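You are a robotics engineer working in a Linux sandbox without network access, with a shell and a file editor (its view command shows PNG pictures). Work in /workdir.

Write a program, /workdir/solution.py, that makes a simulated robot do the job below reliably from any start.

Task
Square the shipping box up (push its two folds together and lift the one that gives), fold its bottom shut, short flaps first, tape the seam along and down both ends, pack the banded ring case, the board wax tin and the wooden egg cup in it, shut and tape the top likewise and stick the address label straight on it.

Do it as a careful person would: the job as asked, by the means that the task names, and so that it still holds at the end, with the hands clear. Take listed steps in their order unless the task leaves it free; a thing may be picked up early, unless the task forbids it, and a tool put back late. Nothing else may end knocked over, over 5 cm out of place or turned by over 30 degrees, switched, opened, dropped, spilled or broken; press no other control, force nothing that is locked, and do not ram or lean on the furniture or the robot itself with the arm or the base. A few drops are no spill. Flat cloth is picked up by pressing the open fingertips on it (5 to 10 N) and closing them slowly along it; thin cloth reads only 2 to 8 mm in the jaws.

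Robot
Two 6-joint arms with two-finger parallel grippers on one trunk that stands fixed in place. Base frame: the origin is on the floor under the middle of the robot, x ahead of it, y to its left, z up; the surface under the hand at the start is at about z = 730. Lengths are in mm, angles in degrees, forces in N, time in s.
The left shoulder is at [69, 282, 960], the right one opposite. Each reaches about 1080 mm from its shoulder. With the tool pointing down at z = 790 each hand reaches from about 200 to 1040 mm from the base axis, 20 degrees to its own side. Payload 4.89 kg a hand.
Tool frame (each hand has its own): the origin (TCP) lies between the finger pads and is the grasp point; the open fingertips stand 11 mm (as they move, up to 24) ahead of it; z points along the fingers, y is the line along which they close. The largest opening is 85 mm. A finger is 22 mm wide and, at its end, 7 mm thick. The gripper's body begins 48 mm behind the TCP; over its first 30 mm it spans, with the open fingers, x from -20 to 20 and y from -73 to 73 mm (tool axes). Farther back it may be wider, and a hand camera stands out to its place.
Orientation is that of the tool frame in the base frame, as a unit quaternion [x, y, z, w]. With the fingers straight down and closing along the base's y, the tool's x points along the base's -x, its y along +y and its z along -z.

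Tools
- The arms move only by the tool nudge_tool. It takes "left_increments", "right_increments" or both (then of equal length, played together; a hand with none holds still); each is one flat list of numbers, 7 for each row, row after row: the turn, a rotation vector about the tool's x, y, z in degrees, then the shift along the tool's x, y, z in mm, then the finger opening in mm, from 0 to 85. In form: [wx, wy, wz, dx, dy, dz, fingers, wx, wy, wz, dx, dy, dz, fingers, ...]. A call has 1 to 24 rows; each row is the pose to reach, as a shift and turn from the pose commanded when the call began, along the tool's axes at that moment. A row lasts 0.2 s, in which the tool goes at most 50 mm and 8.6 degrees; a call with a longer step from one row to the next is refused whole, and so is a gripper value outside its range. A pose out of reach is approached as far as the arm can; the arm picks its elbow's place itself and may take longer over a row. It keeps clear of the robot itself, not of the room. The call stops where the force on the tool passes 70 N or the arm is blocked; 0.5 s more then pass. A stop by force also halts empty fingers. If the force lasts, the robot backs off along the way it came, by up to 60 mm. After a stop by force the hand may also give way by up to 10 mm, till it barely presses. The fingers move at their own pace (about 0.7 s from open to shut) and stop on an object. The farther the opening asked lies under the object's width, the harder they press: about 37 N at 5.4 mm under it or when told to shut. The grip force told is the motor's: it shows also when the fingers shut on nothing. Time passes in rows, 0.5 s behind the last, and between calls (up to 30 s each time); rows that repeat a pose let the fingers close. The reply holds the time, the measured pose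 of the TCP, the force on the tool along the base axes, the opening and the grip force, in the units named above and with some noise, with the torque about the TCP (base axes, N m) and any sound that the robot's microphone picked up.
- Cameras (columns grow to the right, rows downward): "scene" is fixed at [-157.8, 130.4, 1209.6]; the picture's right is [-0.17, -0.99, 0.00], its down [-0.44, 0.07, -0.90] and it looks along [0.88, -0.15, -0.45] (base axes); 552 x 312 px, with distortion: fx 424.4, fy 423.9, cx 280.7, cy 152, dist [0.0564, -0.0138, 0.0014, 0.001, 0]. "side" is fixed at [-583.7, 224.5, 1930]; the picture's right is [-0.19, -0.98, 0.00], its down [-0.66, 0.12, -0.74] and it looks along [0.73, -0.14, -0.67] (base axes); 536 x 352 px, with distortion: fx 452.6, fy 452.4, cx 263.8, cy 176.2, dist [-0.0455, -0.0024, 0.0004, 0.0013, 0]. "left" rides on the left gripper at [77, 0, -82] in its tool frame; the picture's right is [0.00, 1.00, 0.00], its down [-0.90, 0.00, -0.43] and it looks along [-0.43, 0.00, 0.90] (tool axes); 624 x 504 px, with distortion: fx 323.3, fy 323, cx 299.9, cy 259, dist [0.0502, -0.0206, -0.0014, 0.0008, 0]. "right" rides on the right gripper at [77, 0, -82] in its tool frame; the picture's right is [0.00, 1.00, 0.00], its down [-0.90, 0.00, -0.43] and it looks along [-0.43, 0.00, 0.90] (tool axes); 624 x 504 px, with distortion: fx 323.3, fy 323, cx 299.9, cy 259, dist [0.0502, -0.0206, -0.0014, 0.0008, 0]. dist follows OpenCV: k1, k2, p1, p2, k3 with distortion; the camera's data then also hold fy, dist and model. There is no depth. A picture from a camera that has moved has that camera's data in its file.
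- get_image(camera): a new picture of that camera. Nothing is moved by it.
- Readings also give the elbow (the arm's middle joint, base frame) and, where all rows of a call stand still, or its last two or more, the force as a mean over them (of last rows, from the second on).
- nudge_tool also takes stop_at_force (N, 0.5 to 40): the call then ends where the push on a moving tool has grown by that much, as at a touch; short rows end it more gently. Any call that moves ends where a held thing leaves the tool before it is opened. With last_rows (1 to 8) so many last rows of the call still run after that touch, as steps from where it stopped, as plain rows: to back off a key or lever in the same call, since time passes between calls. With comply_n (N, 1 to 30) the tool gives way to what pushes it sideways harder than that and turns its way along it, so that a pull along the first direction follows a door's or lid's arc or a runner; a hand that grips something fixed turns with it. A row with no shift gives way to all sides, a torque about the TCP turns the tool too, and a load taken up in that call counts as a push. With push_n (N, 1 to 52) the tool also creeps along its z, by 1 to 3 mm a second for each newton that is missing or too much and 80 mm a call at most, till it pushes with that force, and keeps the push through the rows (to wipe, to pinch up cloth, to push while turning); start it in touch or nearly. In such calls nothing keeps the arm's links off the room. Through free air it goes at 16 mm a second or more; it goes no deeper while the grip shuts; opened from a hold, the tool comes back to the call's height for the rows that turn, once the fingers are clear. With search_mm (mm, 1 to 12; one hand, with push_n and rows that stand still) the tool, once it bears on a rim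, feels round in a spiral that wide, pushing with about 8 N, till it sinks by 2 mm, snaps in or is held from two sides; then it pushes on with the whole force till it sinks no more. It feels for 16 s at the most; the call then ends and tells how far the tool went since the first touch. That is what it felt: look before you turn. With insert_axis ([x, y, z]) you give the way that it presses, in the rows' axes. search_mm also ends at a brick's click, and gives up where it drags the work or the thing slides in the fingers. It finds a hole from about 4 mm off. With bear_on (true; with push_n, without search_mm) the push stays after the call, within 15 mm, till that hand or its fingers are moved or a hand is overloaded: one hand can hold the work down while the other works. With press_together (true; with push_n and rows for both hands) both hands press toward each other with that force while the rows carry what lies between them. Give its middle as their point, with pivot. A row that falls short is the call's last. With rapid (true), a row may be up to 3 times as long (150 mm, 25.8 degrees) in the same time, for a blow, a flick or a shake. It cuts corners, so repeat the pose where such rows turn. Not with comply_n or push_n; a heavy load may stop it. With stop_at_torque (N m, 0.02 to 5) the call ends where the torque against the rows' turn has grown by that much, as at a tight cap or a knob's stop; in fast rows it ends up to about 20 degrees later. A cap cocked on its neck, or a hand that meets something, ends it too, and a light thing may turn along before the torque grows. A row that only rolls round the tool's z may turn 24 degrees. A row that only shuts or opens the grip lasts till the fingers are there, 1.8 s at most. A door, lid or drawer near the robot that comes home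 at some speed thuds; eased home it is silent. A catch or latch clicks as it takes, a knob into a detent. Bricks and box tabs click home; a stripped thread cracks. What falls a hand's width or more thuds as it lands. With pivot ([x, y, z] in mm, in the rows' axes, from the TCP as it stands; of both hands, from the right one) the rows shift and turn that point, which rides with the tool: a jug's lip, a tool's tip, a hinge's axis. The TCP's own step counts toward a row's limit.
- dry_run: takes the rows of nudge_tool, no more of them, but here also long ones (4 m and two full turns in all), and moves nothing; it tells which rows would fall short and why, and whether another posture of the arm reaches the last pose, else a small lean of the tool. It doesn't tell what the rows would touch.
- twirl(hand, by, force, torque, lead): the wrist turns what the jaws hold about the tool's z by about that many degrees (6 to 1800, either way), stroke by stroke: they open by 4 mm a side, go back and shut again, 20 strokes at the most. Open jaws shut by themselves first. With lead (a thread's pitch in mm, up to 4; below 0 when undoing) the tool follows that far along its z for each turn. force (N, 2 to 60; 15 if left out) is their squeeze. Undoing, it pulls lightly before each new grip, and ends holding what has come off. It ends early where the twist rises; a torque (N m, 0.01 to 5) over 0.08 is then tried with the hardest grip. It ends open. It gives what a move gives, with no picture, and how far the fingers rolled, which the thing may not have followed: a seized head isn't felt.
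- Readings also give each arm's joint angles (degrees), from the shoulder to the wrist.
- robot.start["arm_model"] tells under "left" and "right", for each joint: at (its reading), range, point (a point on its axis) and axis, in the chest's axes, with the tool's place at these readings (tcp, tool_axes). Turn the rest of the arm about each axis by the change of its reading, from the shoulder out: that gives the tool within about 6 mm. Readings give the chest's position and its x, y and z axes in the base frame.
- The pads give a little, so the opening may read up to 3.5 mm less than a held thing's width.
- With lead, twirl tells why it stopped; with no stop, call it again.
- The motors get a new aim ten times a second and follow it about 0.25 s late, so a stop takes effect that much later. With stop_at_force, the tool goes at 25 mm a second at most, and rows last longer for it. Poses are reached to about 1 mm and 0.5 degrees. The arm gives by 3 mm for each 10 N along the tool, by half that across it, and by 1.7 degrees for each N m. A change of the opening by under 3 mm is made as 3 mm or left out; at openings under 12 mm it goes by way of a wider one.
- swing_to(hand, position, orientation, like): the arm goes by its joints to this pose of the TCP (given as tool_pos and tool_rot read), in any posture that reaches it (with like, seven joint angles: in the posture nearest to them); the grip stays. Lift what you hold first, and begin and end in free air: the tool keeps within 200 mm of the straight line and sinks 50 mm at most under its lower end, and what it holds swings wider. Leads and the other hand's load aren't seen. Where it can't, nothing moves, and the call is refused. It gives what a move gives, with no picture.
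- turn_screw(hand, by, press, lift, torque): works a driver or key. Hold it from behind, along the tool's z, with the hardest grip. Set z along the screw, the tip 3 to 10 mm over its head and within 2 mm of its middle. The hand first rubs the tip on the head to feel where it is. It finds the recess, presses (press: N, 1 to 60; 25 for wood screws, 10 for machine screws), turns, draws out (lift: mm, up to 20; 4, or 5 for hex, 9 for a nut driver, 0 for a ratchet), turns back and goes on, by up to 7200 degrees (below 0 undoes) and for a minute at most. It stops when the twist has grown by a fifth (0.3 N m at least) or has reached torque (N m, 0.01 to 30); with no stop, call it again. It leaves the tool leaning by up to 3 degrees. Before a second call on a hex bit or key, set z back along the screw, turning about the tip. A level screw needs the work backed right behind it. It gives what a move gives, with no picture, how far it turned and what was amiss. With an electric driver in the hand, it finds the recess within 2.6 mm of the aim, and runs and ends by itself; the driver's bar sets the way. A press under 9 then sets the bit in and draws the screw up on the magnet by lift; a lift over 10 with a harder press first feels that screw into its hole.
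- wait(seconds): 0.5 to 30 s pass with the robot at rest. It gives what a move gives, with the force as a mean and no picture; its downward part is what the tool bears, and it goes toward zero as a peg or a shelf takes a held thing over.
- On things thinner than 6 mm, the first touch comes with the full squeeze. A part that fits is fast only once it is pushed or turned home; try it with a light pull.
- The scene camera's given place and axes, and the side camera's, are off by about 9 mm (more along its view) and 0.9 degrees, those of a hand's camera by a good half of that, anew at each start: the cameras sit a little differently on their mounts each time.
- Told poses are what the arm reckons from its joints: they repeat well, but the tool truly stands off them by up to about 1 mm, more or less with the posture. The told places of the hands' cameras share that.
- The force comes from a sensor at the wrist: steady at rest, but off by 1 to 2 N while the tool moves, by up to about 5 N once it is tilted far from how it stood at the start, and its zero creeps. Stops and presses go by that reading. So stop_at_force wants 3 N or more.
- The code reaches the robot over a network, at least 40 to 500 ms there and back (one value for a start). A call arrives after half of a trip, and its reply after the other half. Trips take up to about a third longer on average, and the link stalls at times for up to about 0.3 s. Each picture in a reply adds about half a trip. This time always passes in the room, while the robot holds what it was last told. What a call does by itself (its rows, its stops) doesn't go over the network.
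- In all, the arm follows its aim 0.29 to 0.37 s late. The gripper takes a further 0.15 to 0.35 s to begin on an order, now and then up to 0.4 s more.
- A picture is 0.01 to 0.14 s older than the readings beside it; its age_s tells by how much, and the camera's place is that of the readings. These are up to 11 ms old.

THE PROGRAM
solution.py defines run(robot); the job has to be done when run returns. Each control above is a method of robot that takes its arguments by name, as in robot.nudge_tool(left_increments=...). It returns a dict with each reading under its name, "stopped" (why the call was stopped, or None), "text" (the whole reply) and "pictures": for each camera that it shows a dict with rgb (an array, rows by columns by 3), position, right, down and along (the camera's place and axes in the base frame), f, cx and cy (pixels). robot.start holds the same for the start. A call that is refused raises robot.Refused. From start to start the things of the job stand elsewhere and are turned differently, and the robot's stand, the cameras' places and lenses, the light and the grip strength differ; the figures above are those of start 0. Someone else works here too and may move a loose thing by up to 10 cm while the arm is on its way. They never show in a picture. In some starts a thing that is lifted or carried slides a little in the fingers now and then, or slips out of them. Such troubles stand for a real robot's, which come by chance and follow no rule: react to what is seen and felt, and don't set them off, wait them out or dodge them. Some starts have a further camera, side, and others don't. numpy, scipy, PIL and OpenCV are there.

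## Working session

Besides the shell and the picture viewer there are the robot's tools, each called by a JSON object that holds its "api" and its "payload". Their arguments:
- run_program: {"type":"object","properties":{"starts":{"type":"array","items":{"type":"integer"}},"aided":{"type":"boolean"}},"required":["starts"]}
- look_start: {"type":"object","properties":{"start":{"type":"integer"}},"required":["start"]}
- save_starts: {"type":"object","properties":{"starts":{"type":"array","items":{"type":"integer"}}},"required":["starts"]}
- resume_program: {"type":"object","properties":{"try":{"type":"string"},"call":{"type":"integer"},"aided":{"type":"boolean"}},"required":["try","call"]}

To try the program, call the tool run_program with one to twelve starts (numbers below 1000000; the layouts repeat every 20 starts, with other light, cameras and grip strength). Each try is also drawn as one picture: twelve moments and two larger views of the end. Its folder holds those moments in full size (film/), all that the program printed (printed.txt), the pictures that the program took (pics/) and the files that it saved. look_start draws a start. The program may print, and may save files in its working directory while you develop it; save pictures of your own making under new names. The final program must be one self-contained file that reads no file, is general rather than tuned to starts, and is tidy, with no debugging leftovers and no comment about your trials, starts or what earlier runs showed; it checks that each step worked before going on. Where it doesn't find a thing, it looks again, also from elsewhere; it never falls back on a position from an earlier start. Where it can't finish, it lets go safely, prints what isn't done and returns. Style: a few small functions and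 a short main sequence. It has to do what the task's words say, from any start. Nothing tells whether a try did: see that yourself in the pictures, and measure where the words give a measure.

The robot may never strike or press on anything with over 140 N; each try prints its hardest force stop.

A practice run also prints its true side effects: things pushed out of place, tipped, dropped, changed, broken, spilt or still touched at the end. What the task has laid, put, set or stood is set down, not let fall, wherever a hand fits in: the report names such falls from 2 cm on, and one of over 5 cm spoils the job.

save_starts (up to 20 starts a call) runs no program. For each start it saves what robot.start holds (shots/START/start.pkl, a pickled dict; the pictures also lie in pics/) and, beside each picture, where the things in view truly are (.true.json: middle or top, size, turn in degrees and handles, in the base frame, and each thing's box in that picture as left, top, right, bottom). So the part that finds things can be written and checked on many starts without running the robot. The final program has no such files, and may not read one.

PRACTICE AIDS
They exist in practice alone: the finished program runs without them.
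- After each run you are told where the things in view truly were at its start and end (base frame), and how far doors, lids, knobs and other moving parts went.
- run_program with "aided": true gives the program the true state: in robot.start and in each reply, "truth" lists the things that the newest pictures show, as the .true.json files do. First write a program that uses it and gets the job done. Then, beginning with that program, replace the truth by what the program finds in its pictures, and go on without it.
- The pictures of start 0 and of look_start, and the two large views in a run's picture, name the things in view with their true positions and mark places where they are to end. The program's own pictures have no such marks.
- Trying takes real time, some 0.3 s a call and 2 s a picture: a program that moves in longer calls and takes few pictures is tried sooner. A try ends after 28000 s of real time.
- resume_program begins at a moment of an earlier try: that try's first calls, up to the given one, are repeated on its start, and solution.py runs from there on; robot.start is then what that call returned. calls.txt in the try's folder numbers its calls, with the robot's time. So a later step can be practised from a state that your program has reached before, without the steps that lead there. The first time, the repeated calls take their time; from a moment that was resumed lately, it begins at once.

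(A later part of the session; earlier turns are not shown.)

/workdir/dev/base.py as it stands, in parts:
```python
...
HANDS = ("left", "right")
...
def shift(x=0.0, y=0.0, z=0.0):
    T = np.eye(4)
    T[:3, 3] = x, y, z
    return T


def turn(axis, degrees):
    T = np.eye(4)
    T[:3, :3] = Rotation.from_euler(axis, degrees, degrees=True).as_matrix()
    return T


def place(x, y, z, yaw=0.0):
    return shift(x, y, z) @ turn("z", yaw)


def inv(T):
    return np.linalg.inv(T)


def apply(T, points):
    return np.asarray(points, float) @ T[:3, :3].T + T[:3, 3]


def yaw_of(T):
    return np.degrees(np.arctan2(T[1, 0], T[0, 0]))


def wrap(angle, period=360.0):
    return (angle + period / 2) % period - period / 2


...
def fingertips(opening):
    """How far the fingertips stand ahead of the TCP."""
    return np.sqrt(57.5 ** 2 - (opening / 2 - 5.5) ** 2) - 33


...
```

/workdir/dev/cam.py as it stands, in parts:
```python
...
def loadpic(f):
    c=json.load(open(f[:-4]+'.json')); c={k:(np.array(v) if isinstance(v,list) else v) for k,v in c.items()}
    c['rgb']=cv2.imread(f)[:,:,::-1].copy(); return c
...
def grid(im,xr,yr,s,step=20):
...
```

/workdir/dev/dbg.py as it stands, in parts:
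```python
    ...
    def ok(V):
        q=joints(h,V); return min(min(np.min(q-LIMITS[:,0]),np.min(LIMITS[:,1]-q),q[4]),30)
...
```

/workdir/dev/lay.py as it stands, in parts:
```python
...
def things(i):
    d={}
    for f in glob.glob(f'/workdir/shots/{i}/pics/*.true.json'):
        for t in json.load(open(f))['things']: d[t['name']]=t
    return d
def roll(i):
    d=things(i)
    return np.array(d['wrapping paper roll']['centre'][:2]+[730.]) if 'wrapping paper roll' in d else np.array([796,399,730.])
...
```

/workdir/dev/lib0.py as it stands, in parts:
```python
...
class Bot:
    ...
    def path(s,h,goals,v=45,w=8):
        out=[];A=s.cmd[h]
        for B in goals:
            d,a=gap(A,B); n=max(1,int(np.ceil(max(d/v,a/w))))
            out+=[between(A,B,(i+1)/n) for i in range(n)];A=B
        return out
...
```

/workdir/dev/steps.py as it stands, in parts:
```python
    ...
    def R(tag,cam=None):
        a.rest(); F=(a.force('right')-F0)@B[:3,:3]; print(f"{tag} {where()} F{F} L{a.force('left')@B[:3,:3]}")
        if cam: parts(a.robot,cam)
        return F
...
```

View /workdir/tmp/a.png

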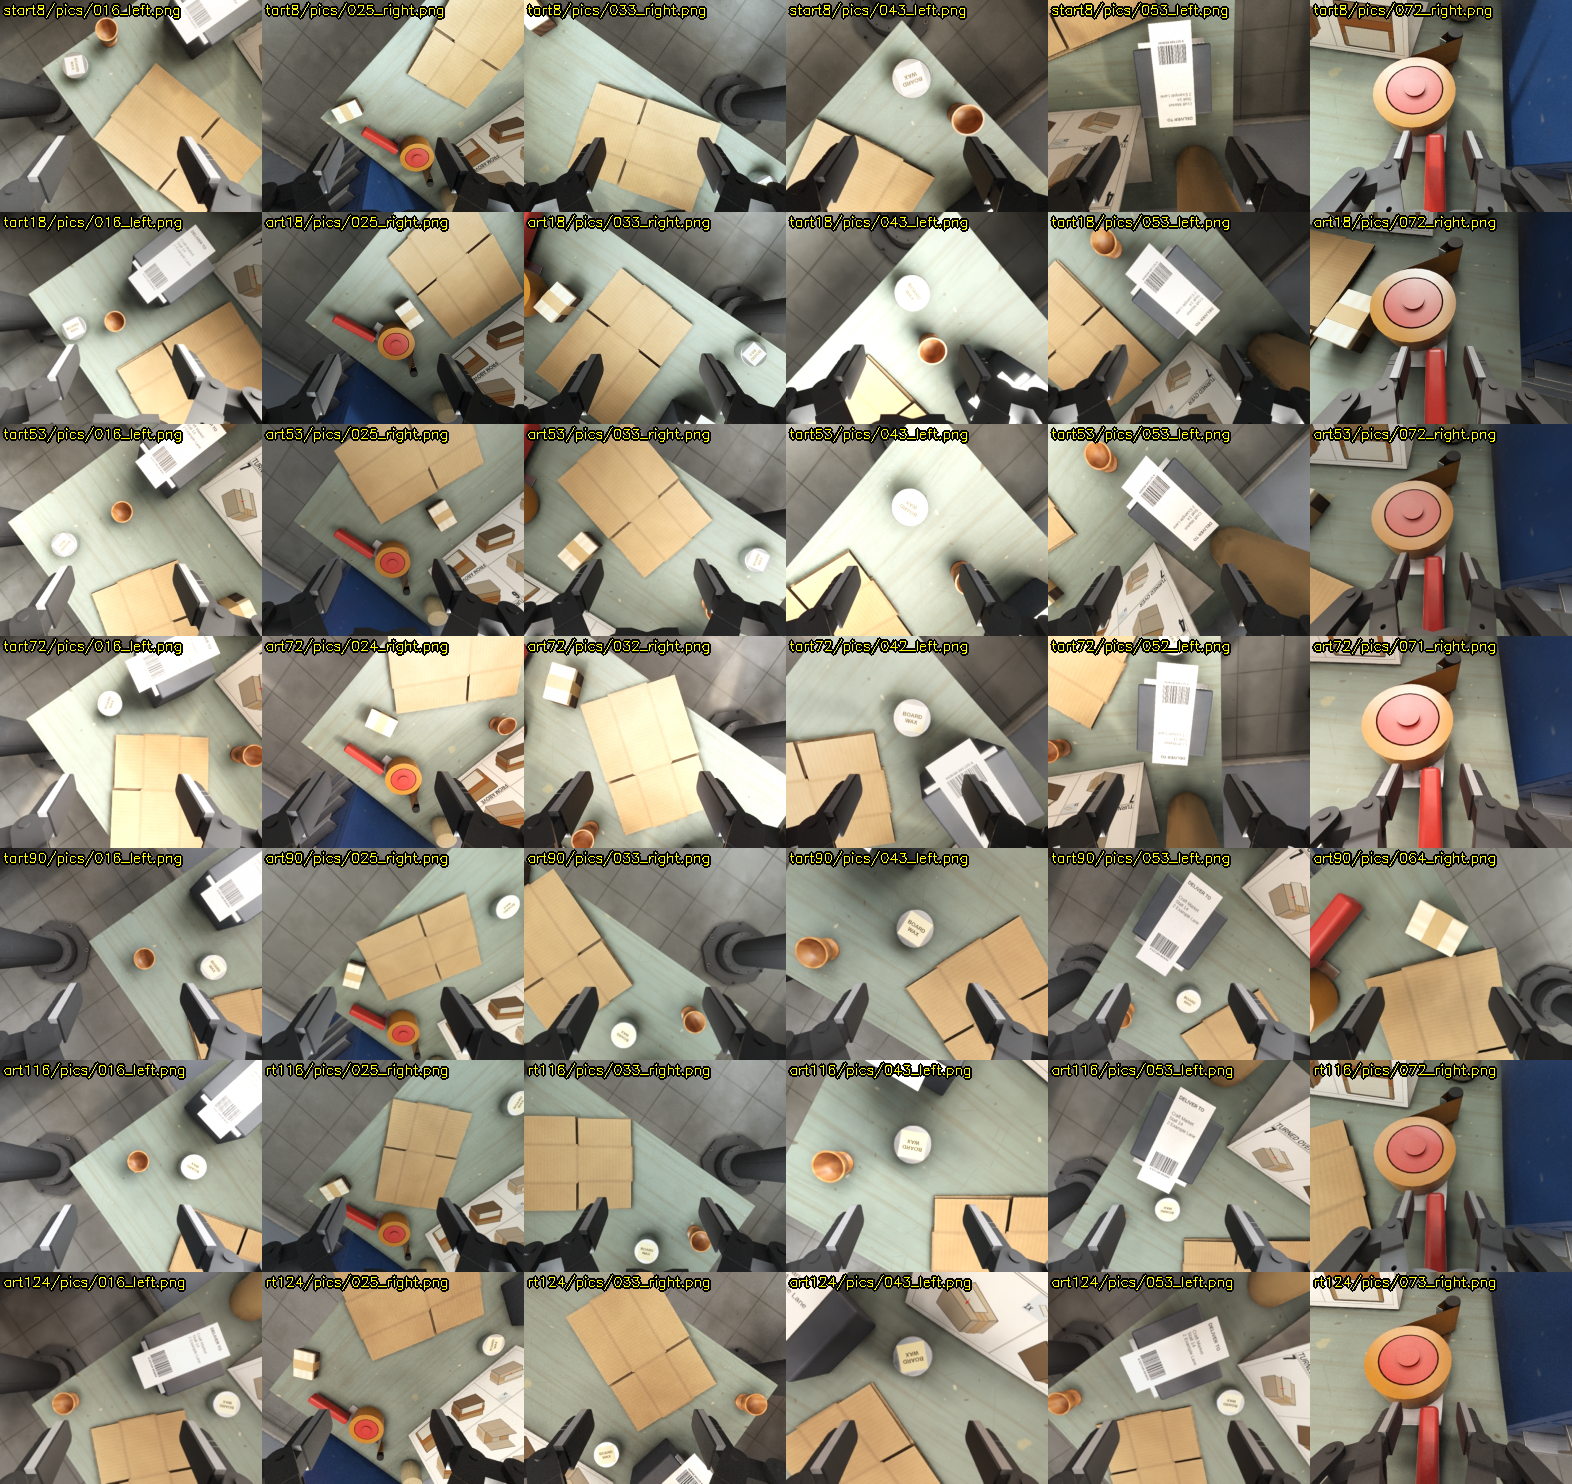

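```bash
cd /workdir; cat runs/042_start31/pics/033_right.json; cat > tmp/cal.py <<'E'
import sys,glob,time; sys.path.insert(0,'dev')
from lay import things,roll,loadpic,grid
exec(open('dev/base.py').read())
from scipy.optimize import least_squares
import itertools
np.set_printoptions(precision=1,suppress=True,linewidth=200)
def correction(p):
    T=shift(*p[:3]); T[:3,:3]=Rotation.from_rotvec(p[3:],degrees=True).as_matrix(); return T
class Shot:
    def __init__(s,p):
        s.rgb=p['rgb']; s.told=shift(*p['position']); s.told[:3,:3]=Rotation.from_matrix(np.column_stack([p['right'],p['down'],p['along']])).as_matrix()
        s.K=np.array([[p['f'],0,p['cx']],[0,p['fy'],p['cy']],[0,0,1]]); s.dist=np.array(p['dist']); s.mount=np.zeros(6)
    @property
    def pose(s): return s.told@correction(s.mount)
    def rays(s,uv):
        xy=cv2.undistortPoints(np.float64(uv).reshape(-1,1,2),s.K,s.dist)[:,0]; r=np.column_stack([xy,np.ones(len(xy))]); return r/np.linalg.norm(r,axis=1,keepdims=True)
    def pixels(s,P):
        Q=apply(inv(s.pose),P); x,y=Q[...,0]/Q[...,2],Q[...,1]/Q[...,2]
        k1,k2,p1,p2,k3=s.dist; r=x*x+y*y; g=1+r*(k1+r*(k2+r*k3))
        return np.stack([s.K[0,2]+s.K[0,0]*(x*g+2*p1*x*y+p2*(r+2*x*x)),s.K[1,2]+s.K[1,1]*(y*g+p1*(r+2*y*y)+2*p2*x*y)],-1)
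def calibrate(shots):
    sift=cv2.SIFT_create(contrastThreshold=0.008); F=[]
    for s in shots:
        k,d=sift.detectAndCompute(cv2.cvtColor(s.rgb,cv2.COLOR_RGB2GRAY),None); F.append((s,s.rays(np.array([p.pt for p in k])-0.25),d))
    M=[]
    for (a,ra,da),(b,rb,db) in itertools.combinations(F,2):
        m=[(x.queryIdx,x.trainIdx) for x,y in cv2.BFMatcher().knnMatch(da,db,k=2) if x.distance<0.8*y.distance]
        m=np.array(m).reshape(-1,2); M.append((a,b,ra[m[:,0]],rb[m[:,1]]))
    def tri(p):
        C=correction(p); E=[];Z=[]
        for a,b,ra,rb in M:
            A,B=a.told@C,b.told@C; u,v=ra@A[:3,:3].T,rb@B[:3,:3].T; d=B[:3,3]-A[:3,3]; n=np.cross(u,v); nn=(n*n).sum(1)
            s=(np.cross(d,v)*n).sum(1)/nn; t=(np.cross(d,u)*n).sum(1)/nn
            E.append(n@d/np.sqrt(nn)/np.maximum(np.hypot(s,t),100)*323); Z.append((A[2,3]+s*u[:,2]+B[2,3]+t*v[:,2])/2)
        return np.concatenate(E),np.concatenate(Z)
    p=np.zeros(6)
    for sc in (4,1.5,.5):
        p=least_squares(lambda p:np.r_[tri(p)[0],p/[5,5,5,.5,.5,.5]*.3],p,loss='arctan',f_scale=sc).x
    E,Z=tri(p); ok=abs(E)<.8; z=Z[ok&(abs(Z-730)<7)]
    print(p*[1,1,1,10,10,10],'in',ok.sum(),len(E),'table',len(z),np.median(z).round(1) if len(z) else '', 'label',np.median(Z[ok&(abs(Z-805)<7)]).round(1),'floor',np.median(Z[ok&(abs(Z)<40)]).round(1))
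    return p
def load(s,h): return [Shot(loadpic(f)) for f in sorted(glob.glob(f'runs/042_start{s}/pics/*_{h}.png'))[1:]]
if __name__=='__main__':
    import pickle; R={}
    for s in (8,18,31,53,72,90,116,124):
        for h in HANDS:
            S=load(s,h); print(s,h); calibrate(S[1:5]); R[s,h]=calibrate(S)
    pickle.dump(R,open('tmp/cal.pkl','wb'))
E
python tmp/cal.py 2>&1 | grep -v Warn
```

```text
{"position": [620.5, -89.8, 1060.4], "right": [-0.9847, 0.1742, 0.0009], "down": [0.1743, 0.9847, 0.0073], "along": [0.0004, 0.0073, -1.0], "f": 323.3, "cx": 299.9, "cy": 259.0, "fy": 323.0, "dist": [0.0502, -0.0206, -0.0014, 0.0008, 0], "model": "radial", "age_s": 0.019}  return _methods._mean(a, axis=axis, dtype=dtype,
  ret = ret.dtype.type(ret / rcount)
8 left
[ 1.4  0.6  7.8 -3.3 -1.4 -2.7] in 397 1382 table 67 732.1 label 807.2 floor 1.3
[ 1.1  0.7  7.1 -3.5 -1.1 -2.3] in 1512 5876 table 237 731.7 label 807.5 floor 3.5
8 right
[-2.3 -3.8 -8.7  0.3  1.4  1.5] in 199 1086 table 81 731.6 label 809.7 floor 9.3
[-1.9 -3.6 -9.2  0.3  1.4  0.7] in 725 6200 table 256 731.5 label 805.5 floor 3.7
18 left
[-0.2  1.3 -8.  -0.2  1.6  0.5] in 501 1254 table 66 730.9 label 806.6 floor 4.0
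[-0.3  1.3 -8.  -0.3  1.9  0.3] in 1828 5326 table 333 731.2 label 806.6 floor 1.2
18 right
[-0.8 -6.5 -2.1 -2.4  1.2  1.8] in 291 1037 table 104 731.1 label 809.0 floor 6.9
[-1.  -6.5 -2.4 -2.6  1.4  2.6] in 983 5163 table 272 730.4 label 807.8 floor -1.1
31 left
[ 1.8 -0.7  0.3  0.   2.8  1. ] in 277 1180 table 41 731.7 label 806.9 floor -11.9
[ 1.9 -0.4  0.4  0.4  3.2 -0.4] in 1259 4823 table 119 731.2 label 806.8 floor -1.6
31 right
[ 6.1 -2.5  4.3  1.3  2.9 -3. ] in 356 1262 table 71 731.6 label 806.3 floor 3.7
[ 6.2 -1.6  4.6  2.5  2.8 -2.7] in 1344 8741 table 270 731.1 label 805.5 floor 2.0
53 left
[ 2.6 -4.  -1.3 -1.5 -1.  11.5] in 473 1361 table 88 730.1 label 806.0 floor 5.8
[ 2.8 -4.4 -0.1 -1.5 -0.5 10.2] in 1803 6006 table 403 730.5 label 806.0 floor 4.1
53 right
[ 2.1 -0.7 -9.7  2.5 -2.5  3.3] in 314 1063 table 67 729.6 label 806.1 floor 19.0
[  2.4  -1.1 -10.2   1.9  -2.2   1.8] in 1205 5982 table 279 729.9 label 807.5 floor 5.8
72 left
[ 0.3 -1.3  0.8 -0.1  0.5  0.3] in 413 1142 table 124 731.5 label 807.0 floor 1.9
[ 0.4 -1.4  0.8 -0.2  0.5  0.1] in 1618 4963 table 480 731.5 label 806.8 floor 3.4
72 right
[ 3.2  1.1  6.2 -0.5  4.8  0. ] in 224 1147 table 101 731.2 label 809.0 floor -0.1
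[ 3.2  1.3  6.1 -0.6  4.9  0.7] in 1042 6035 table 369 731.0 label 808.8 floor -0.7
90 left
[-2.8 -0.3 -1.5 -0.6 -5.   2.4] in 388 1335 table 98 732.4 label 808.0 floor -8.6
[-3.2  0.3 -1.8 -0.1 -4.7  2. ] in 1549 5782 table 387 731.9 label 807.4 floor -0.2
90 right
[-0.4 -0.5  5.7  2.2  3.  -0.2] in 383 1102 table 73 730.8 label nan floor 4.1
[-0.8 -0.7  6.3  2.2  3.   0.8] in 914 3503 table 130 731.0 label 807.3 floor 3.8
116 left
[-0.3 -7.7  1.9 -1.2 -0.1  2.2] in 369 1141 table 132 731.4 label 807.1 floor 1.8
[-0.9 -7.5  1.3 -1.3  0.   3. ] in 1768 5694 table 552 731.1 label 806.3 floor -1.0
116 right
[ -4.9  -6.4 -11.7  -5.    5.4  -2.5] in 257 1245 table 65 730.7 label 804.1 floor -9.3
[ -3.9  -3.5 -10.3  -0.9   3.2  -0.5] in 893 6410 table 181 730.6 label 807.0 floor 2.3
124 left
[ 0.6 -6.9  9.6  1.5 -1.2 -0.2] in 645 1201 table 73 731.3 label 807.0 floor -10.5
[ 0.7 -7.  10.2  1.9 -1.  -0.8] in 2095 4836 table 269 731.4 label 807.0 floor 1.0
124 right
[ 5.2 -0.6 -1.5  4.3  4.3 -1.3] in 185 1019 table 36 731.0 label 802.1 floor 21.8
[ 5.4 -0.1 -1.2  5.2  4.1 -1.5] in 691 6079 table 152 731.0 label 804.3 floor 7.7
```

```bash
cd /workdir; cat > tmp/o.py <<'E'
import sys; sys.path.insert(0,'/workdir/tmp')
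from cal import *
import pickle
CAL=pickle.load(open('tmp/cal.pkl','rb'))
def shots(s,h):
    S=load(s,h)
    for x in S: x.mount=CAL[s,h]
    return S
def orth(S,T,xr,yr,s):
    xs=np.arange(xr[0],xr[1],1/s); ys=np.arange(yr[1],yr[0],-1/s); X,Y=np.meshgrid(xs,ys)
    uv=S.pixels(apply(T,np.stack([X,Y,0*X],-1))).astype(np.float32)
    return cv2.remap(S.rgb[:,:,::-1],uv[...,0],uv[...,1],cv2.INTER_CUBIC)
E
python - <<'E'
exec(open('tmp/o.py').read())
out=[]
for s,k in ((31,3),(31,2),(53,3),(124,3)):
    t=things(s%20)['shipping box']; T=place(*t['centre'][:2],741,t['yaw'])@shift(65)
    out.append(grid(orth(shots(s,'right')[k],T,(-180,180),(-130,130),2.2),(-180,180),(-130,130),2.2,20))
cv2.imwrite('tmp/a.png',np.vstack([np.hstack(out[:2]),np.hstack(out[2:])]))
E
```

```text
(no output)
```

View /workdir/tmp/a.png

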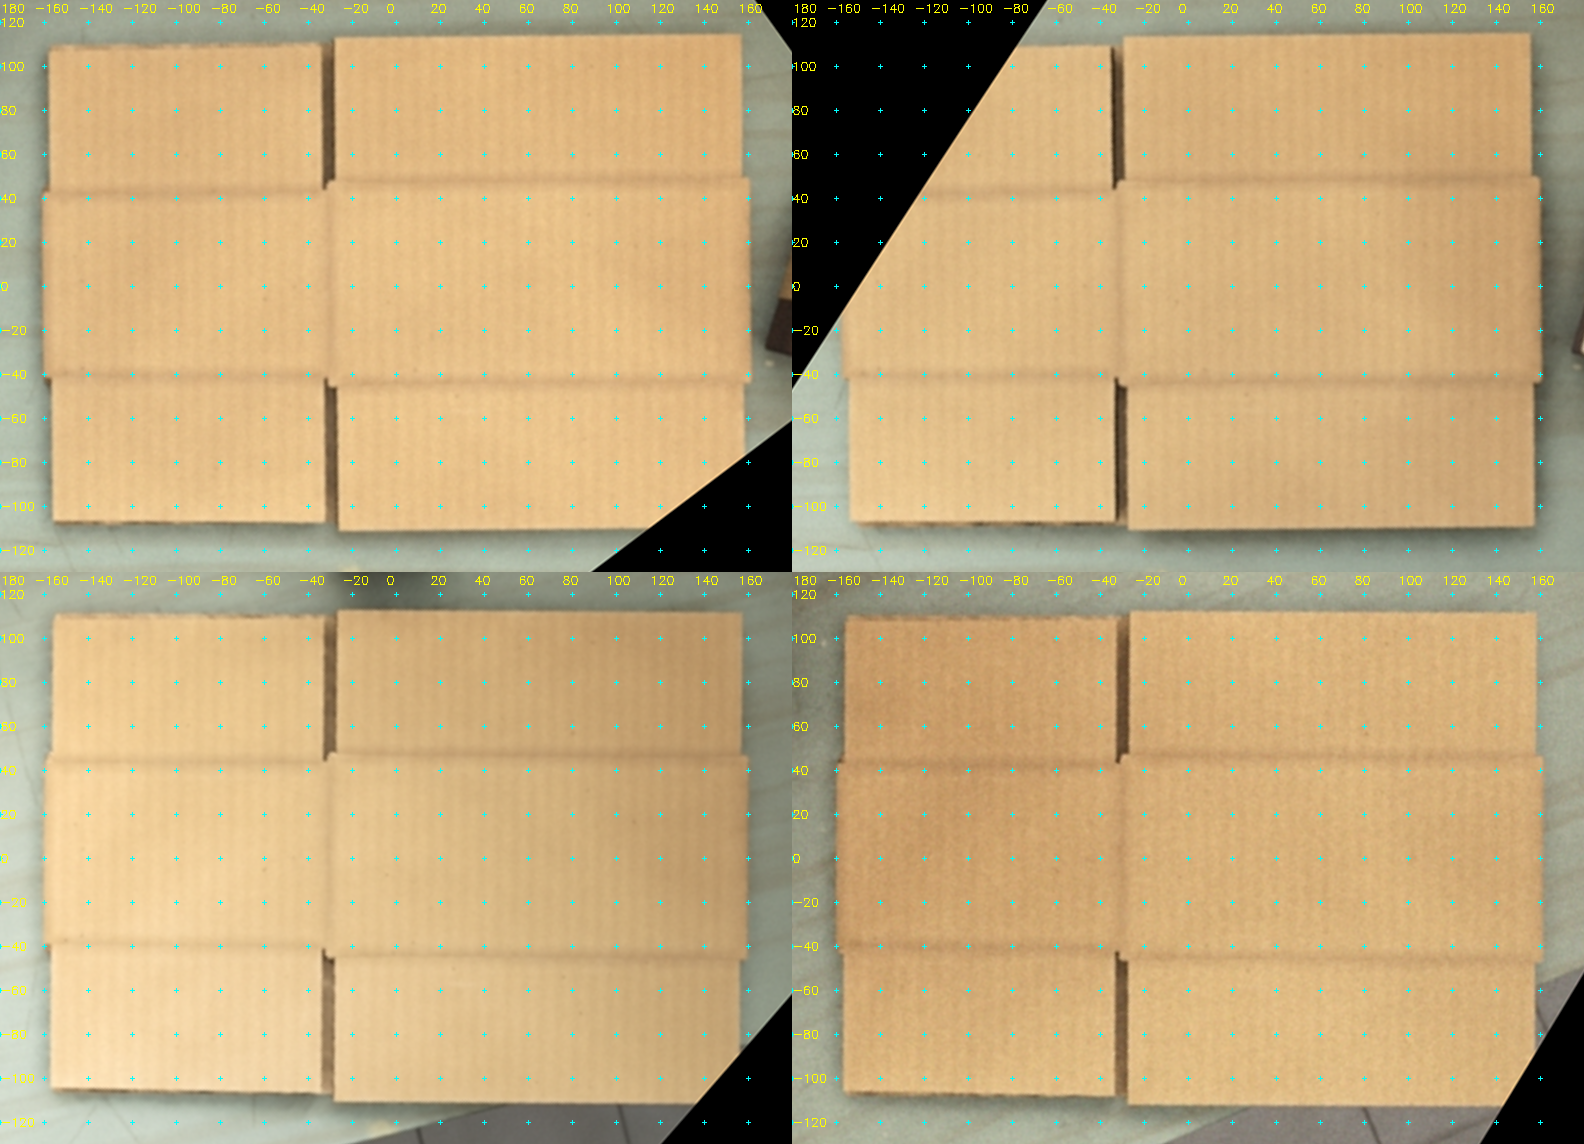

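```bash
cd /workdir; python - <<'E'
exec(open('tmp/o.py').read())
def rt(s,n):
    import re
    t=things(s%20).get(n)
    return t
G={8:(979,-175,55),18:(886,-242,58),31:(944,-281,55),53:(911,-252,52),72:(925,-213,51),90:(1088,-213,56),116:(1050,-246,55),124:(970,-322,50)}
out=[]
for s,k,z in ((31,1,784),(31,-3,784),(53,1,784),(53,-1,784),(31,1,770),(31,-3,770),(53,1,770),(53,-1,770)):
    T=place(*G[s][:2],z,G[s][2])
    out.append(grid(orth(shots(s,'right')[k],T,(-180,180),(-80,80),2.2),(-180,180),(-80,80),2.2,20))
cv2.imwrite('tmp/a.png',np.hstack([np.vstack(out[:4]),np.vstack(out[4:])]))
out=[]
for s in (31,53,124,8):
  for n,h,k,z,r in (('address label','left',-1,806,100),('board wax tin','left',3,759,50),('wooden egg cup','left',-2,771,50),('banded ring case','right',-3,768,50)):
    t=things(s%20)[n]; T=place(*t['centre'][:2],z,t['yaw'])
    out.append(grid(orth(shots(s,h)[k],T,(-r,r),(-r,r),150/r),(-r,r),(-r,r),150/r,20))
cv2.imwrite('tmp/b.png',np.vstack([np.hstack(out[i:i+4]) for i in range(0,16,4)]))
E
```

```text
(no output)
```

View /workdir/tmp/a.png

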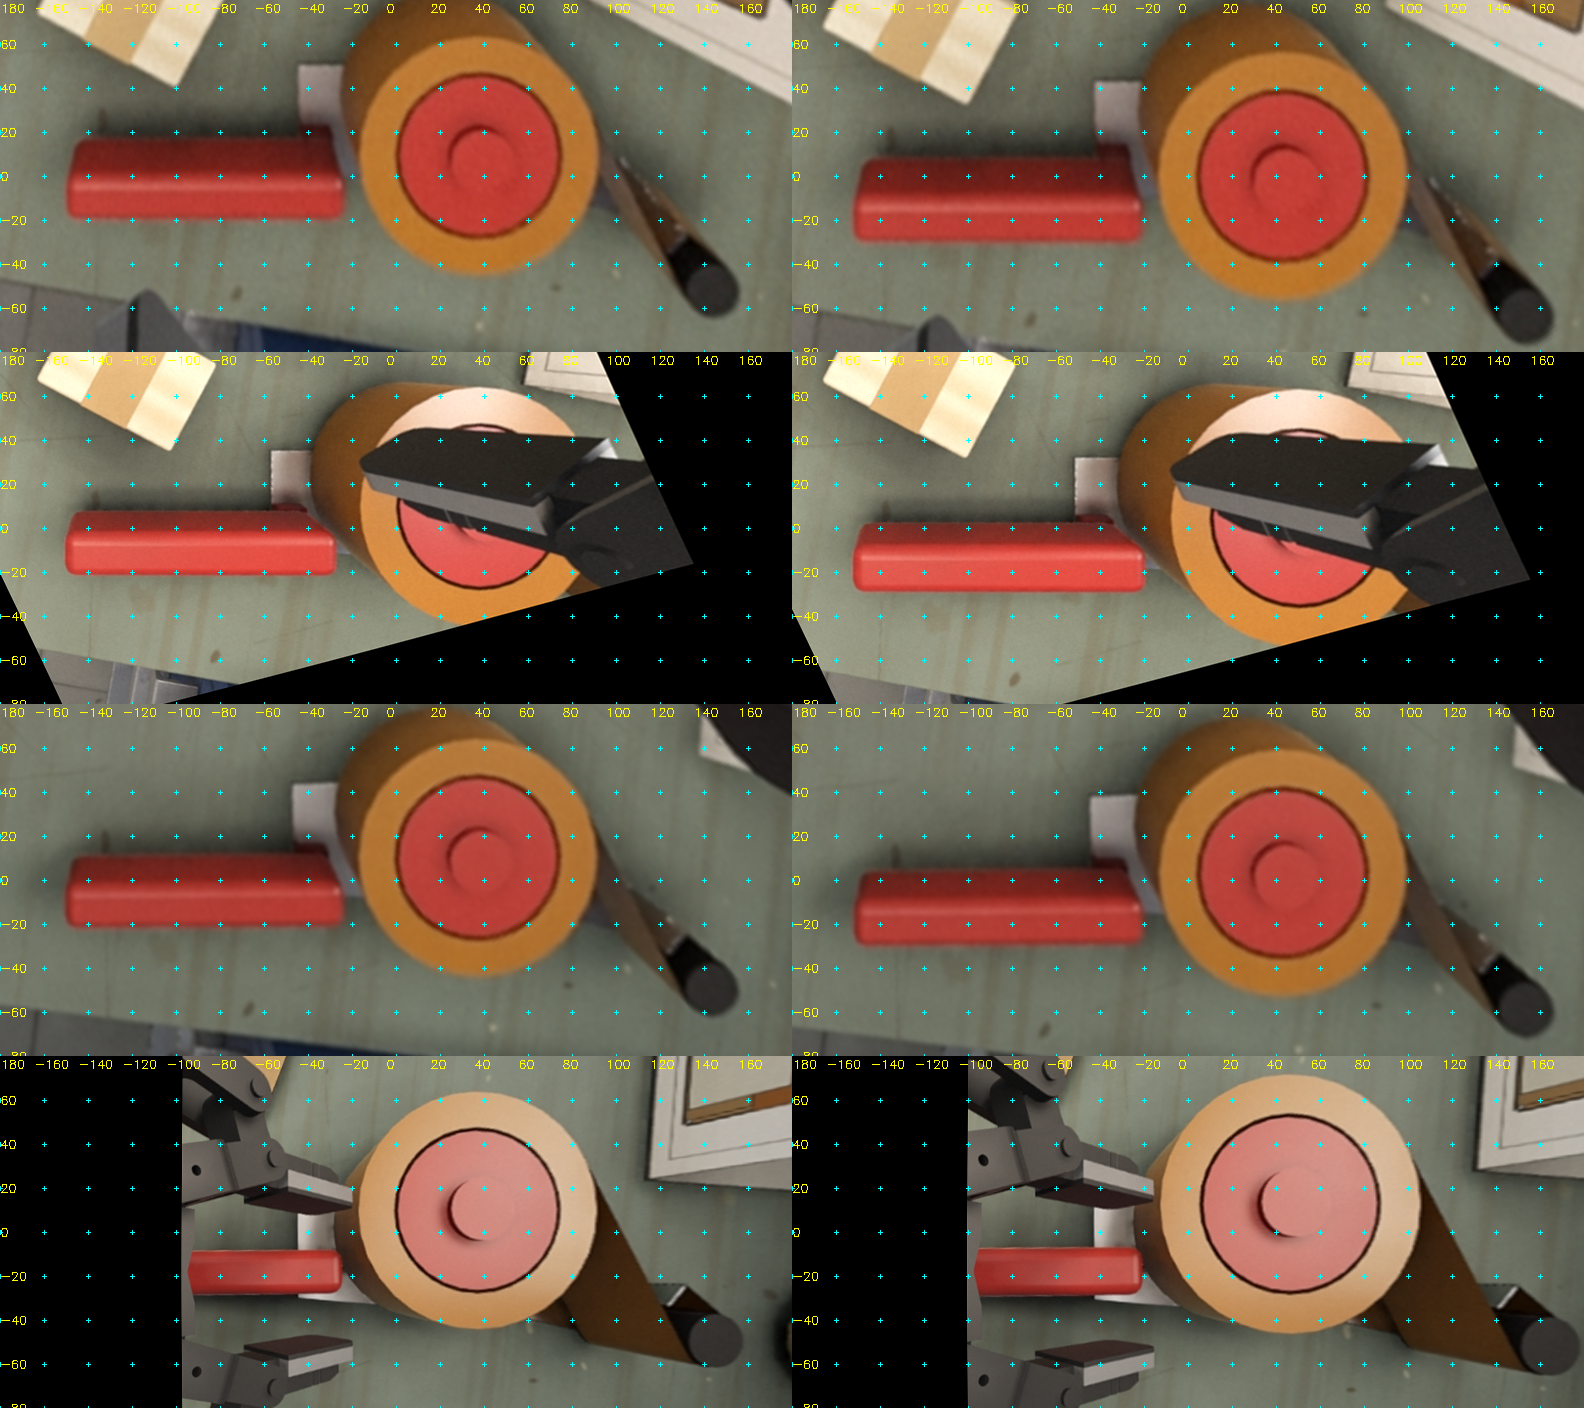

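View /workdir/tmp/b.png

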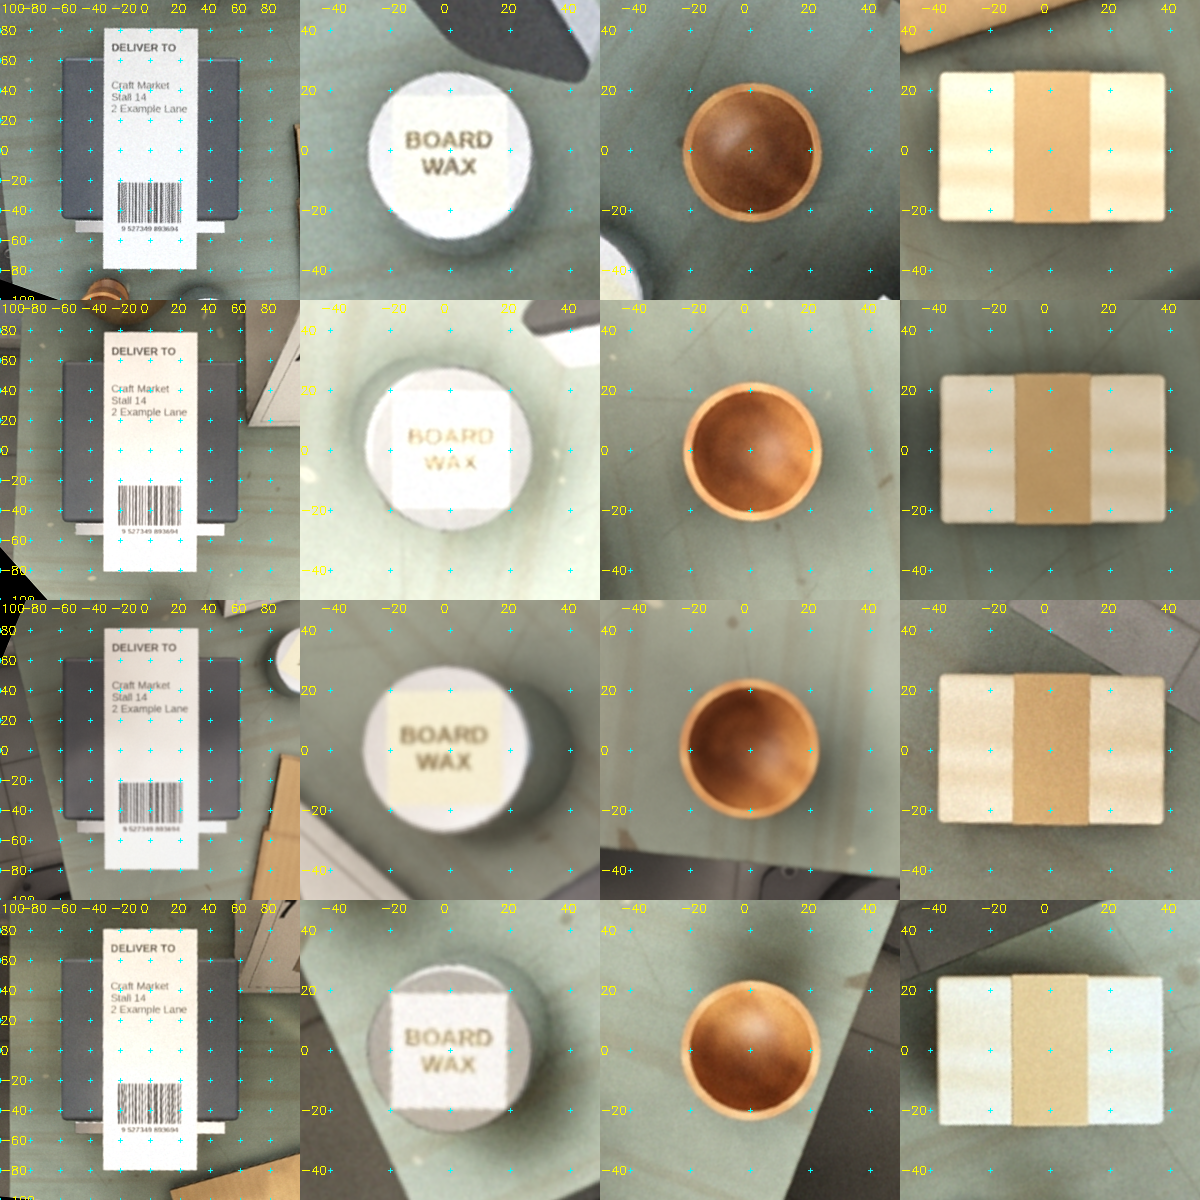

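```bash
cd /workdir; cat > dev/vision.py <<'E'
# ---------------------------------------------------------------- vision

def oblong(x0, x1, y0, y1):
    return np.array([x0 + 1j * y0, x1 + 1j * y0, x1 + 1j * y1, x0 + 1j * y1, x0 + 1j * y0])


def ring(radius, centre=0j):
    return centre + radius * np.exp(2j * np.pi * np.arange(33) / 32)


# How well logarithmic colours match, from 0 to 1 once clipped.
TINTS = {
    "green": lambda r, g, b: (2 * g - r - b) / 0.08,
    "brown": lambda r, g, b: np.minimum((r - b - 0.1) / 0.15, (0.45 - r + g) / 0.1),
    "red": lambda r, g, b: (r - g - 0.12) / 0.15,
    "pale": lambda r, g, b: np.minimum((g - 4.4) / 0.4, (0.45 - r + b) / 0.15),
}

# Height of the outline over the thing's frame, its tint inside the first line, and the lines.
SHAPES = {
    "bench": (0, "green", [np.array([-400 + 250j, -400, 400, 400 + 250j])]),
    "flat box": (11, "brown", [np.array([-157 - 108.5j, -30 - 108.5j, -30 - 112j, 158 - 112j, 158 + 112j, -30 + 112j,
                                         -30 + 108.5j, -157 + 108.5j, -157 - 108.5j]),
                               *[oblong(-32.5, -28, y, y + 62) for y in (-107, 45)] * 2]),
    "ring case": (38, "brown", [oblong(-12.5, 12.5, -25, 25), oblong(-38, 38, -25, 25)]),
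    "wax tin": (29, "pale", [ring(28)]),
    "egg cup": (41, "red", [ring(23), ring(20.5)]),
    "label": (76, "pale", [oblong(-80, 80, -31, 31)]),
    "tape gun": (27, "red", [ring(37, 35 + 8.5j), ring(54, 35 + 8.5j), ring(12, 141.5 - 50.5j)]),
}


def mount(offsets):
    T = shift(*offsets[:3])
    T[:3, :3] = Rotation.from_rotvec(offsets[3:], degrees=True).as_matrix()
    return T


class Shot:
    """A hand camera's picture; `offsets` is that camera's mounting error."""

    def __init__(self, picture, hand_pose, opening, offsets):
        self.rgb, self.offsets = picture["rgb"], offsets
        self.told = shift(*picture["position"])
        self.told[:3, :3] = Rotation.from_matrix(np.column_stack([picture[k] for k in ("right", "down", "along")])).as_matrix()
        self.lens = np.array([[picture["f"], 0, picture["cx"]], [0, picture.get("fy", picture["f"]), picture["cy"]], [0, 0, 1]])
        self.dist = np.array(picture.get("dist", np.zeros(5)), float)
        self.clear = np.ones(self.rgb.shape[:2], np.float32)
        for s in (-1, 1):
            finger = [(x, s * y, z) for x in (-16, 16) for y, z in (
                (opening / 2 - 4, 3 + fingertips(opening)), (opening / 2 + 12, 3 + fingertips(opening)), (opening / 2 + 38, -22),
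                (opening / 2 - 6, -30), (0, -48), (75, -48))]
            cv2.fillConvexPoly(self.clear, cv2.convexHull(self.pixels(apply(hand_pose, finger)).astype(np.int32)), 0)

    def pixels(self, points):
        p = apply(inv(self.told @ mount(self.offsets)), points)
        x, y = (np.clip(p[..., i] / np.maximum(p[..., 2], 1), -1.5, 1.5) for i in (0, 1))
        (k1, k2, p1, p2, k3), r = self.dist, x * x + y * y
        gain = 1 + r * (k1 + r * (k2 + r * k3))
        x, y = x * gain + 2 * p1 * x * y + p2 * (r + 2 * x * x), y * gain + 2 * p2 * x * y + p1 * (r + 2 * y * y)
        return np.stack([x, y], -1) * self.lens.diagonal()[:2] + self.lens[:2, 2]

    def rays(self, pixels):
        xy = cv2.undistortPoints(np.float64(pixels)[:, None], self.lens, self.dist)[:, 0]
        rays = np.column_stack([xy, np.ones(len(xy))])
        return rays / np.linalg.norm(rays, axis=1, keepdims=True)

    def colours(self, frame, xs, ys):
        """Logarithmic colours on a grid in a frame's plane, and where the picture shows them."""
        x, y = np.meshgrid(xs, ys)
        uv = self.pixels(apply(frame, np.stack([x, y, 0 * x], -1))).astype(np.float32)
        rgb = cv2.remap(self.rgb, uv, None, cv2.INTER_LINEAR, borderMode=cv2.BORDER_REPLICATE)
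        return np.log(rgb + np.float32(10)), cv2.remap(self.clear, uv, None, cv2.INTER_NEAREST)


def calibrate(shots):
    """Sets a camera's mounting error so that the rays to features that two pictures share meet."""
    sift, seen, pairs = cv2.SIFT_create(contrastThreshold=0.008), [], []
    for shot in shots:
        keys, marks = sift.detectAndCompute(cv2.cvtColor(shot.rgb, cv2.COLOR_RGB2GRAY), np.uint8(shot.clear))
        seen.append((shot.told, shot.rays(np.array([k.pt for k in keys]) - 0.25), marks))
    for (A, u, a), (B, v, b) in combinations(seen, 2):
        same = [m for m, other in cv2.BFMatcher().knnMatch(a, b, k=2) if m.distance < 0.8 * other.distance]
        pairs.append((A, u[[m.queryIdx for m in same]], B, v[[m.trainIdx for m in same]]))

    def misses(offsets):
        result = [offsets * [0.06, 0.06, 0.06, 0.6, 0.6, 0.6]]
        for A, u, B, v in pairs:
            A, B = A @ mount(offsets), B @ mount(offsets)
            u, v, base = u @ A[:3, :3].T, v @ B[:3, :3].T, B[:3, 3] - A[:3, 3]
            normal = np.cross(u, v)
            spread = np.hypot(np.linalg.norm(np.cross(base, u), axis=1), np.linalg.norm(np.cross(base, v), axis=1))
            result.append(shots[0].lens[0, 0] * (normal @ base) / np.maximum(spread, 20))
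        return np.concatenate(result)

    offsets = shots[0].offsets
    for scale in (4, 1.5, 0.5):
        offsets[:] = least_squares(misses, offsets, loss="arctan", f_scale=scale).x


def features(shots, frame, xs, ys, tint):
    """Edge directions (as doubled angles) and match of tint on a grid, as a mean over the pictures."""
    total, count = 0.0, 0.0
    for shot in shots:
        colours, clear = shot.colours(frame, xs, ys)
        colours = cv2.GaussianBlur(colours, None, 1.0)
        gx, gy = (cv2.Sobel(colours, -1, *d) / 8 for d in ((1, 0), (0, 1)))
        power = (gx * gx + gy * gy).mean(-1)
        scale = power + 0.025 * np.sqrt(power) + 1e-9
        match = np.clip(TINTS[tint](*cv2.split(colours)), 0, 1)
        total = total + clear[..., None] * np.dstack([(gx * gx - gy * gy).mean(-1) / scale, 2 * (gx * gy).mean(-1) / scale, match - 1])
        count = count + clear[..., None]
    return total / np.maximum(count, 1)


def template(lines, yaw, grain, half):
    """What `features` should show of an outline turned by yaw."""
    lines = [line * np.exp(1j * np.radians(yaw)) / grain + half * (1 + 1j) for line in lines]
    edges = np.zeros((2 * half + 1,) * 2, complex)
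    for a, b in (pair for line in lines for pair in zip(line, line[1:])):
        points = np.linspace(a, b, int(abs(b - a)) + 2)
        np.add.at(edges, (np.int32(points.imag + 0.5), np.int32(points.real + 0.5)), -(b - a) ** 2 / abs(b - a) / len(points))
    inside = cv2.fillPoly(np.zeros(edges.shape), [np.int32(np.column_stack([lines[0].real, lines[0].imag]) + 0.5)], 1)
    edges /= sum(np.abs(np.diff(line)).sum() for line in lines)
    return np.float32(np.dstack([edges.real, edges.imag, 0.4 * inside / inside.sum()]))


def match(name, shots, guess, reach, swing):
    """The best pose for a shape within `reach` mm and `swing` degrees of a guess, and its score up to 1."""
    height, tint, lines = SHAPES[name]
    size = max(np.abs(line).max() for line in lines)
    grain = max(1.0, size / 200)
    xs, ys = (np.arange(-r - size - 20, r + size + 21, grain) for r in np.broadcast_to(reach, 2))
    field = features(shots, guess @ shift(z=height), xs, ys, tint)
    origin, yaw = np.array([xs[0], ys[0]]), 0.0
    for pool in (4, 2, 1)[0 if size > 100 else 1:]:
        half, step = int(size / grain / pool) + 2, np.degrees(grain * pool / size)
        view = cv2.resize(field, None, fx=1 / pool, fy=1 / pool, interpolation=cv2.INTER_AREA)
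        scores = ((cv2.minMaxLoc(cv2.matchTemplate(view, template(lines, a, grain * pool, half), cv2.TM_CCORR))[1::2], a)
                  for a in yaw + step * np.arange(-(swing // step), swing // step + 1))
        (score, corner), yaw = max(scores)
        centre = (np.array(corner) + half + 0.5) * pool - 0.5
        position, swing = origin + centre * grain, min(swing, 2 * step)
        low = np.maximum(np.int32(centre) - (half + 3) * pool, 0)
        high = low + 2 * (half + 3) * pool + 1
        field, origin = field[low[1]:high[1], low[0]:high[0]], origin + low * grain
    return guess @ place(*position, 0, yaw), score
E
cat > tmp/vt.py <<'E'
import sys,glob,time,json; sys.path.insert(0,'/workdir/dev')
from lay import things,roll,loadpic,grid
from itertools import combinations
from scipy.optimize import least_squares
exec(open('dev/base.py').read()); exec(open('dev/vision.py').read())
np.set_printoptions(precision=1,suppress=True,linewidth=200)
EYE=np.eye(4); EYE[:3,:3]=np.array([[0,1,0],[-.9027,0,-.4302],[-.4302,0,.9027]]).T; EYE[:3,3]=77,0,-82
def shot(f,off,opening=85):
    p=loadpic(f); T=shift(*p['position']); T[:3,:3]=np.column_stack([p['right'],p['down'],p['along']])
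    return Shot(p,T@inv(EYE),opening,off)
def load(s,h):
    off=np.zeros(6); F=sorted(glob.glob(f'runs/042_start{s}/pics/*_{h}.png'))[1:]
    return [shot(f,off,50 if h=='right' and s!=90 and i>=len(F)-2 else 85) for i,f in enumerate(F)]
G={8:(979,-175,55),18:(886,-242,58),31:(944,-281,55),53:(911,-252,52),72:(925,-213,51),90:(1088,-213,56),116:(1050,-246,55),124:(970,-322,50)}
def true(s,n):
    if n=='tape gun': return place(*G[s][:2],757,G[s][2])
    if n=='bench': return place(*roll(s%20),-45)@shift(300,-550)
    t=things(s%20)[{'flat box':'shipping box','ring case':'banded ring case','wax tin':'board wax tin','egg cup':'wooden egg cup','label':'address label'}[n]]
    T=place(*t['centre'][:2],730,t['yaw'])
    return T@shift(65) if n=='flat box' else T@turn('z',90) if n=='label' else T
if __name__=='__main__':
  for s in G:
    L,R=load(s,'left'),load(s,'right'); t=time.time(); calibrate(L[1:5]); calibrate(R[1:5]); S=L[1:5]+R[1:5]; out=f'{s} cal {time.time()-t:.1f}s'
    def go(n,g,r,sw):
        global out
        t=time.time(); T,sc=match(n,S,g,r,sw); D=inv(true(s,n))@T
        out+=f" | {n} {sc:.2f} {D[:2,3]} {wrap(yaw_of(D),180 if n=='ring case' else 360) if sw else 0:.1f} {time.time()-t:.0f}s"; return T
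    B=go('bench',place(600,-200,730,-45),250,15)
    M=B@shift(0,220)
    go('flat box',M,(250,200),180); go('ring case',M,(380,200),90); go('wax tin',M,(380,200),0); go('egg cup',M,(380,200),0)
    go('label',M@place(-250,80,0,90),(150,150),45); go('tape gun',M@place(280,30,27,100),(130,130),30)
    print(out)
E
python tmp/vt.py
```

```text
8 cal 1.2s | bench 0.81 [8.8 5.6] -0.3 1s | flat box 0.65 [-0.2  0.8] -0.2 3s | ring case 0.62 [-0.6  0.4] -1.0 1s | wax tin 0.56 [-0.7  0.9] 0.0 1s | egg cup 0.70 [-0.6 -0.1] 0.0 0s | label 0.82 [0.4 0. ] -0.3 1s | tape gun 0.65 [2.1 1.2] -3.8 1s
18 cal 0.8s | bench 0.86 [8.1 6.3] 0.0 1s | flat box 0.68 [0.2 0.5] 0.4 3s | ring case 0.72 [-0.5  1.6] 1.1 1s | wax tin 0.59 [0.7 0.9] 0.0 1s | egg cup 0.61 [1.  1.1] 0.0 1s | label 0.80 [0.1 0.5] -0.3 1s | tape gun 0.79 [0.3 3.2] -1.2 1s
31 cal 1.3s | bench 0.70 [10.5  6.2] 0.0 1s | flat box 0.66 [-0.3  1.7] 0.4 3s | ring case 0.74 [0.3 2. ] -0.2 1s | wax tin 0.83 [-0.3 -1.4] 0.0 1s | egg cup 0.70 [ 1.3 -0.4] 0.0 1s | label 0.83 [ 0.9 -0.3] -0.7 1s | tape gun 0.77 [3.  3.5] -1.8 1s
53 cal 0.9s | bench 0.74 [8.1 6.2] 0.3 1s | flat box 0.64 [-0.1  0.4] -0.5 3s | ring case 0.69 [-1.3  0.1] -0.4 2s | wax tin 0.47 [-1.2 -0.5] 0.0 1s | egg cup 0.71 [ 1.3 -0.2] 0.0 1s | label 0.83 [-1.6 -0. ] -0.4 1s | tape gun 0.77 [0.6 3.1] -1.0 1s
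72 cal 0.9s | bench 0.76 [10.5  6.3] 0.0 1s | flat box 0.55 [ 0.1 -0. ] 0.0 3s | ring case 0.47 [ 0.3 -0. ] -0.5 2s | wax tin 0.72 [ 0.  -0.5] 0.0 1s | egg cup 0.72 [ 0.6 -0.1] 0.0 1s | label 0.74 [0.2 0.5] -0.0 1s | tape gun 0.73 [3.5 1.4] -2.7 1s
90 cal 1.0s | bench 0.57 [9.8 5.6] 0.0 1s | flat box 0.64 [-0.5  0.5] 0.3 3s | ring case 0.70 [ 0.5 -0.7] -0.5 2s | wax tin 0.82 [0.2 0.5] 0.0 1s | egg cup 0.69 [ 0.3 -0. ] 0.0 1s | label 0.76 [ 1.2 -0.1] -0.7 1s | tape gun 0.55 [  6.2 -13.2] 21.6 1s
116 cal 1.2s | bench 0.63 [7.4 5.6] -0.3 1s | flat box 0.66 [-1.5  1. ] 0.2 3s | ring case 0.57 [1.9 1.2] -0.2 1s | wax tin 0.84 [ 1.  -0.7] 0.0 1s | egg cup 0.67 [ 0.7 -0.8] 0.0 1s | label 0.79 [0.  0.2] 0.1 1s | tape gun 0.63 [2.3 3.6] -1.3 1s
124 cal 1.3s | bench 0.52 [9.8 4.6] 0.0 1s | flat box 0.65 [-0.2  0.7] -0.4 3s | ring case 0.72 [ 1.  -0.6] -0.8 2s | wax tin 0.83 [-1.5  1.2] 0.0 1s | egg cup 0.69 [-0.7  0.4] 0.0 1s | label 0.81 [ 0.7 -1. ] -0.4 1s | tape gun 0.69 [0.6 2.1] -1.0 1s
```

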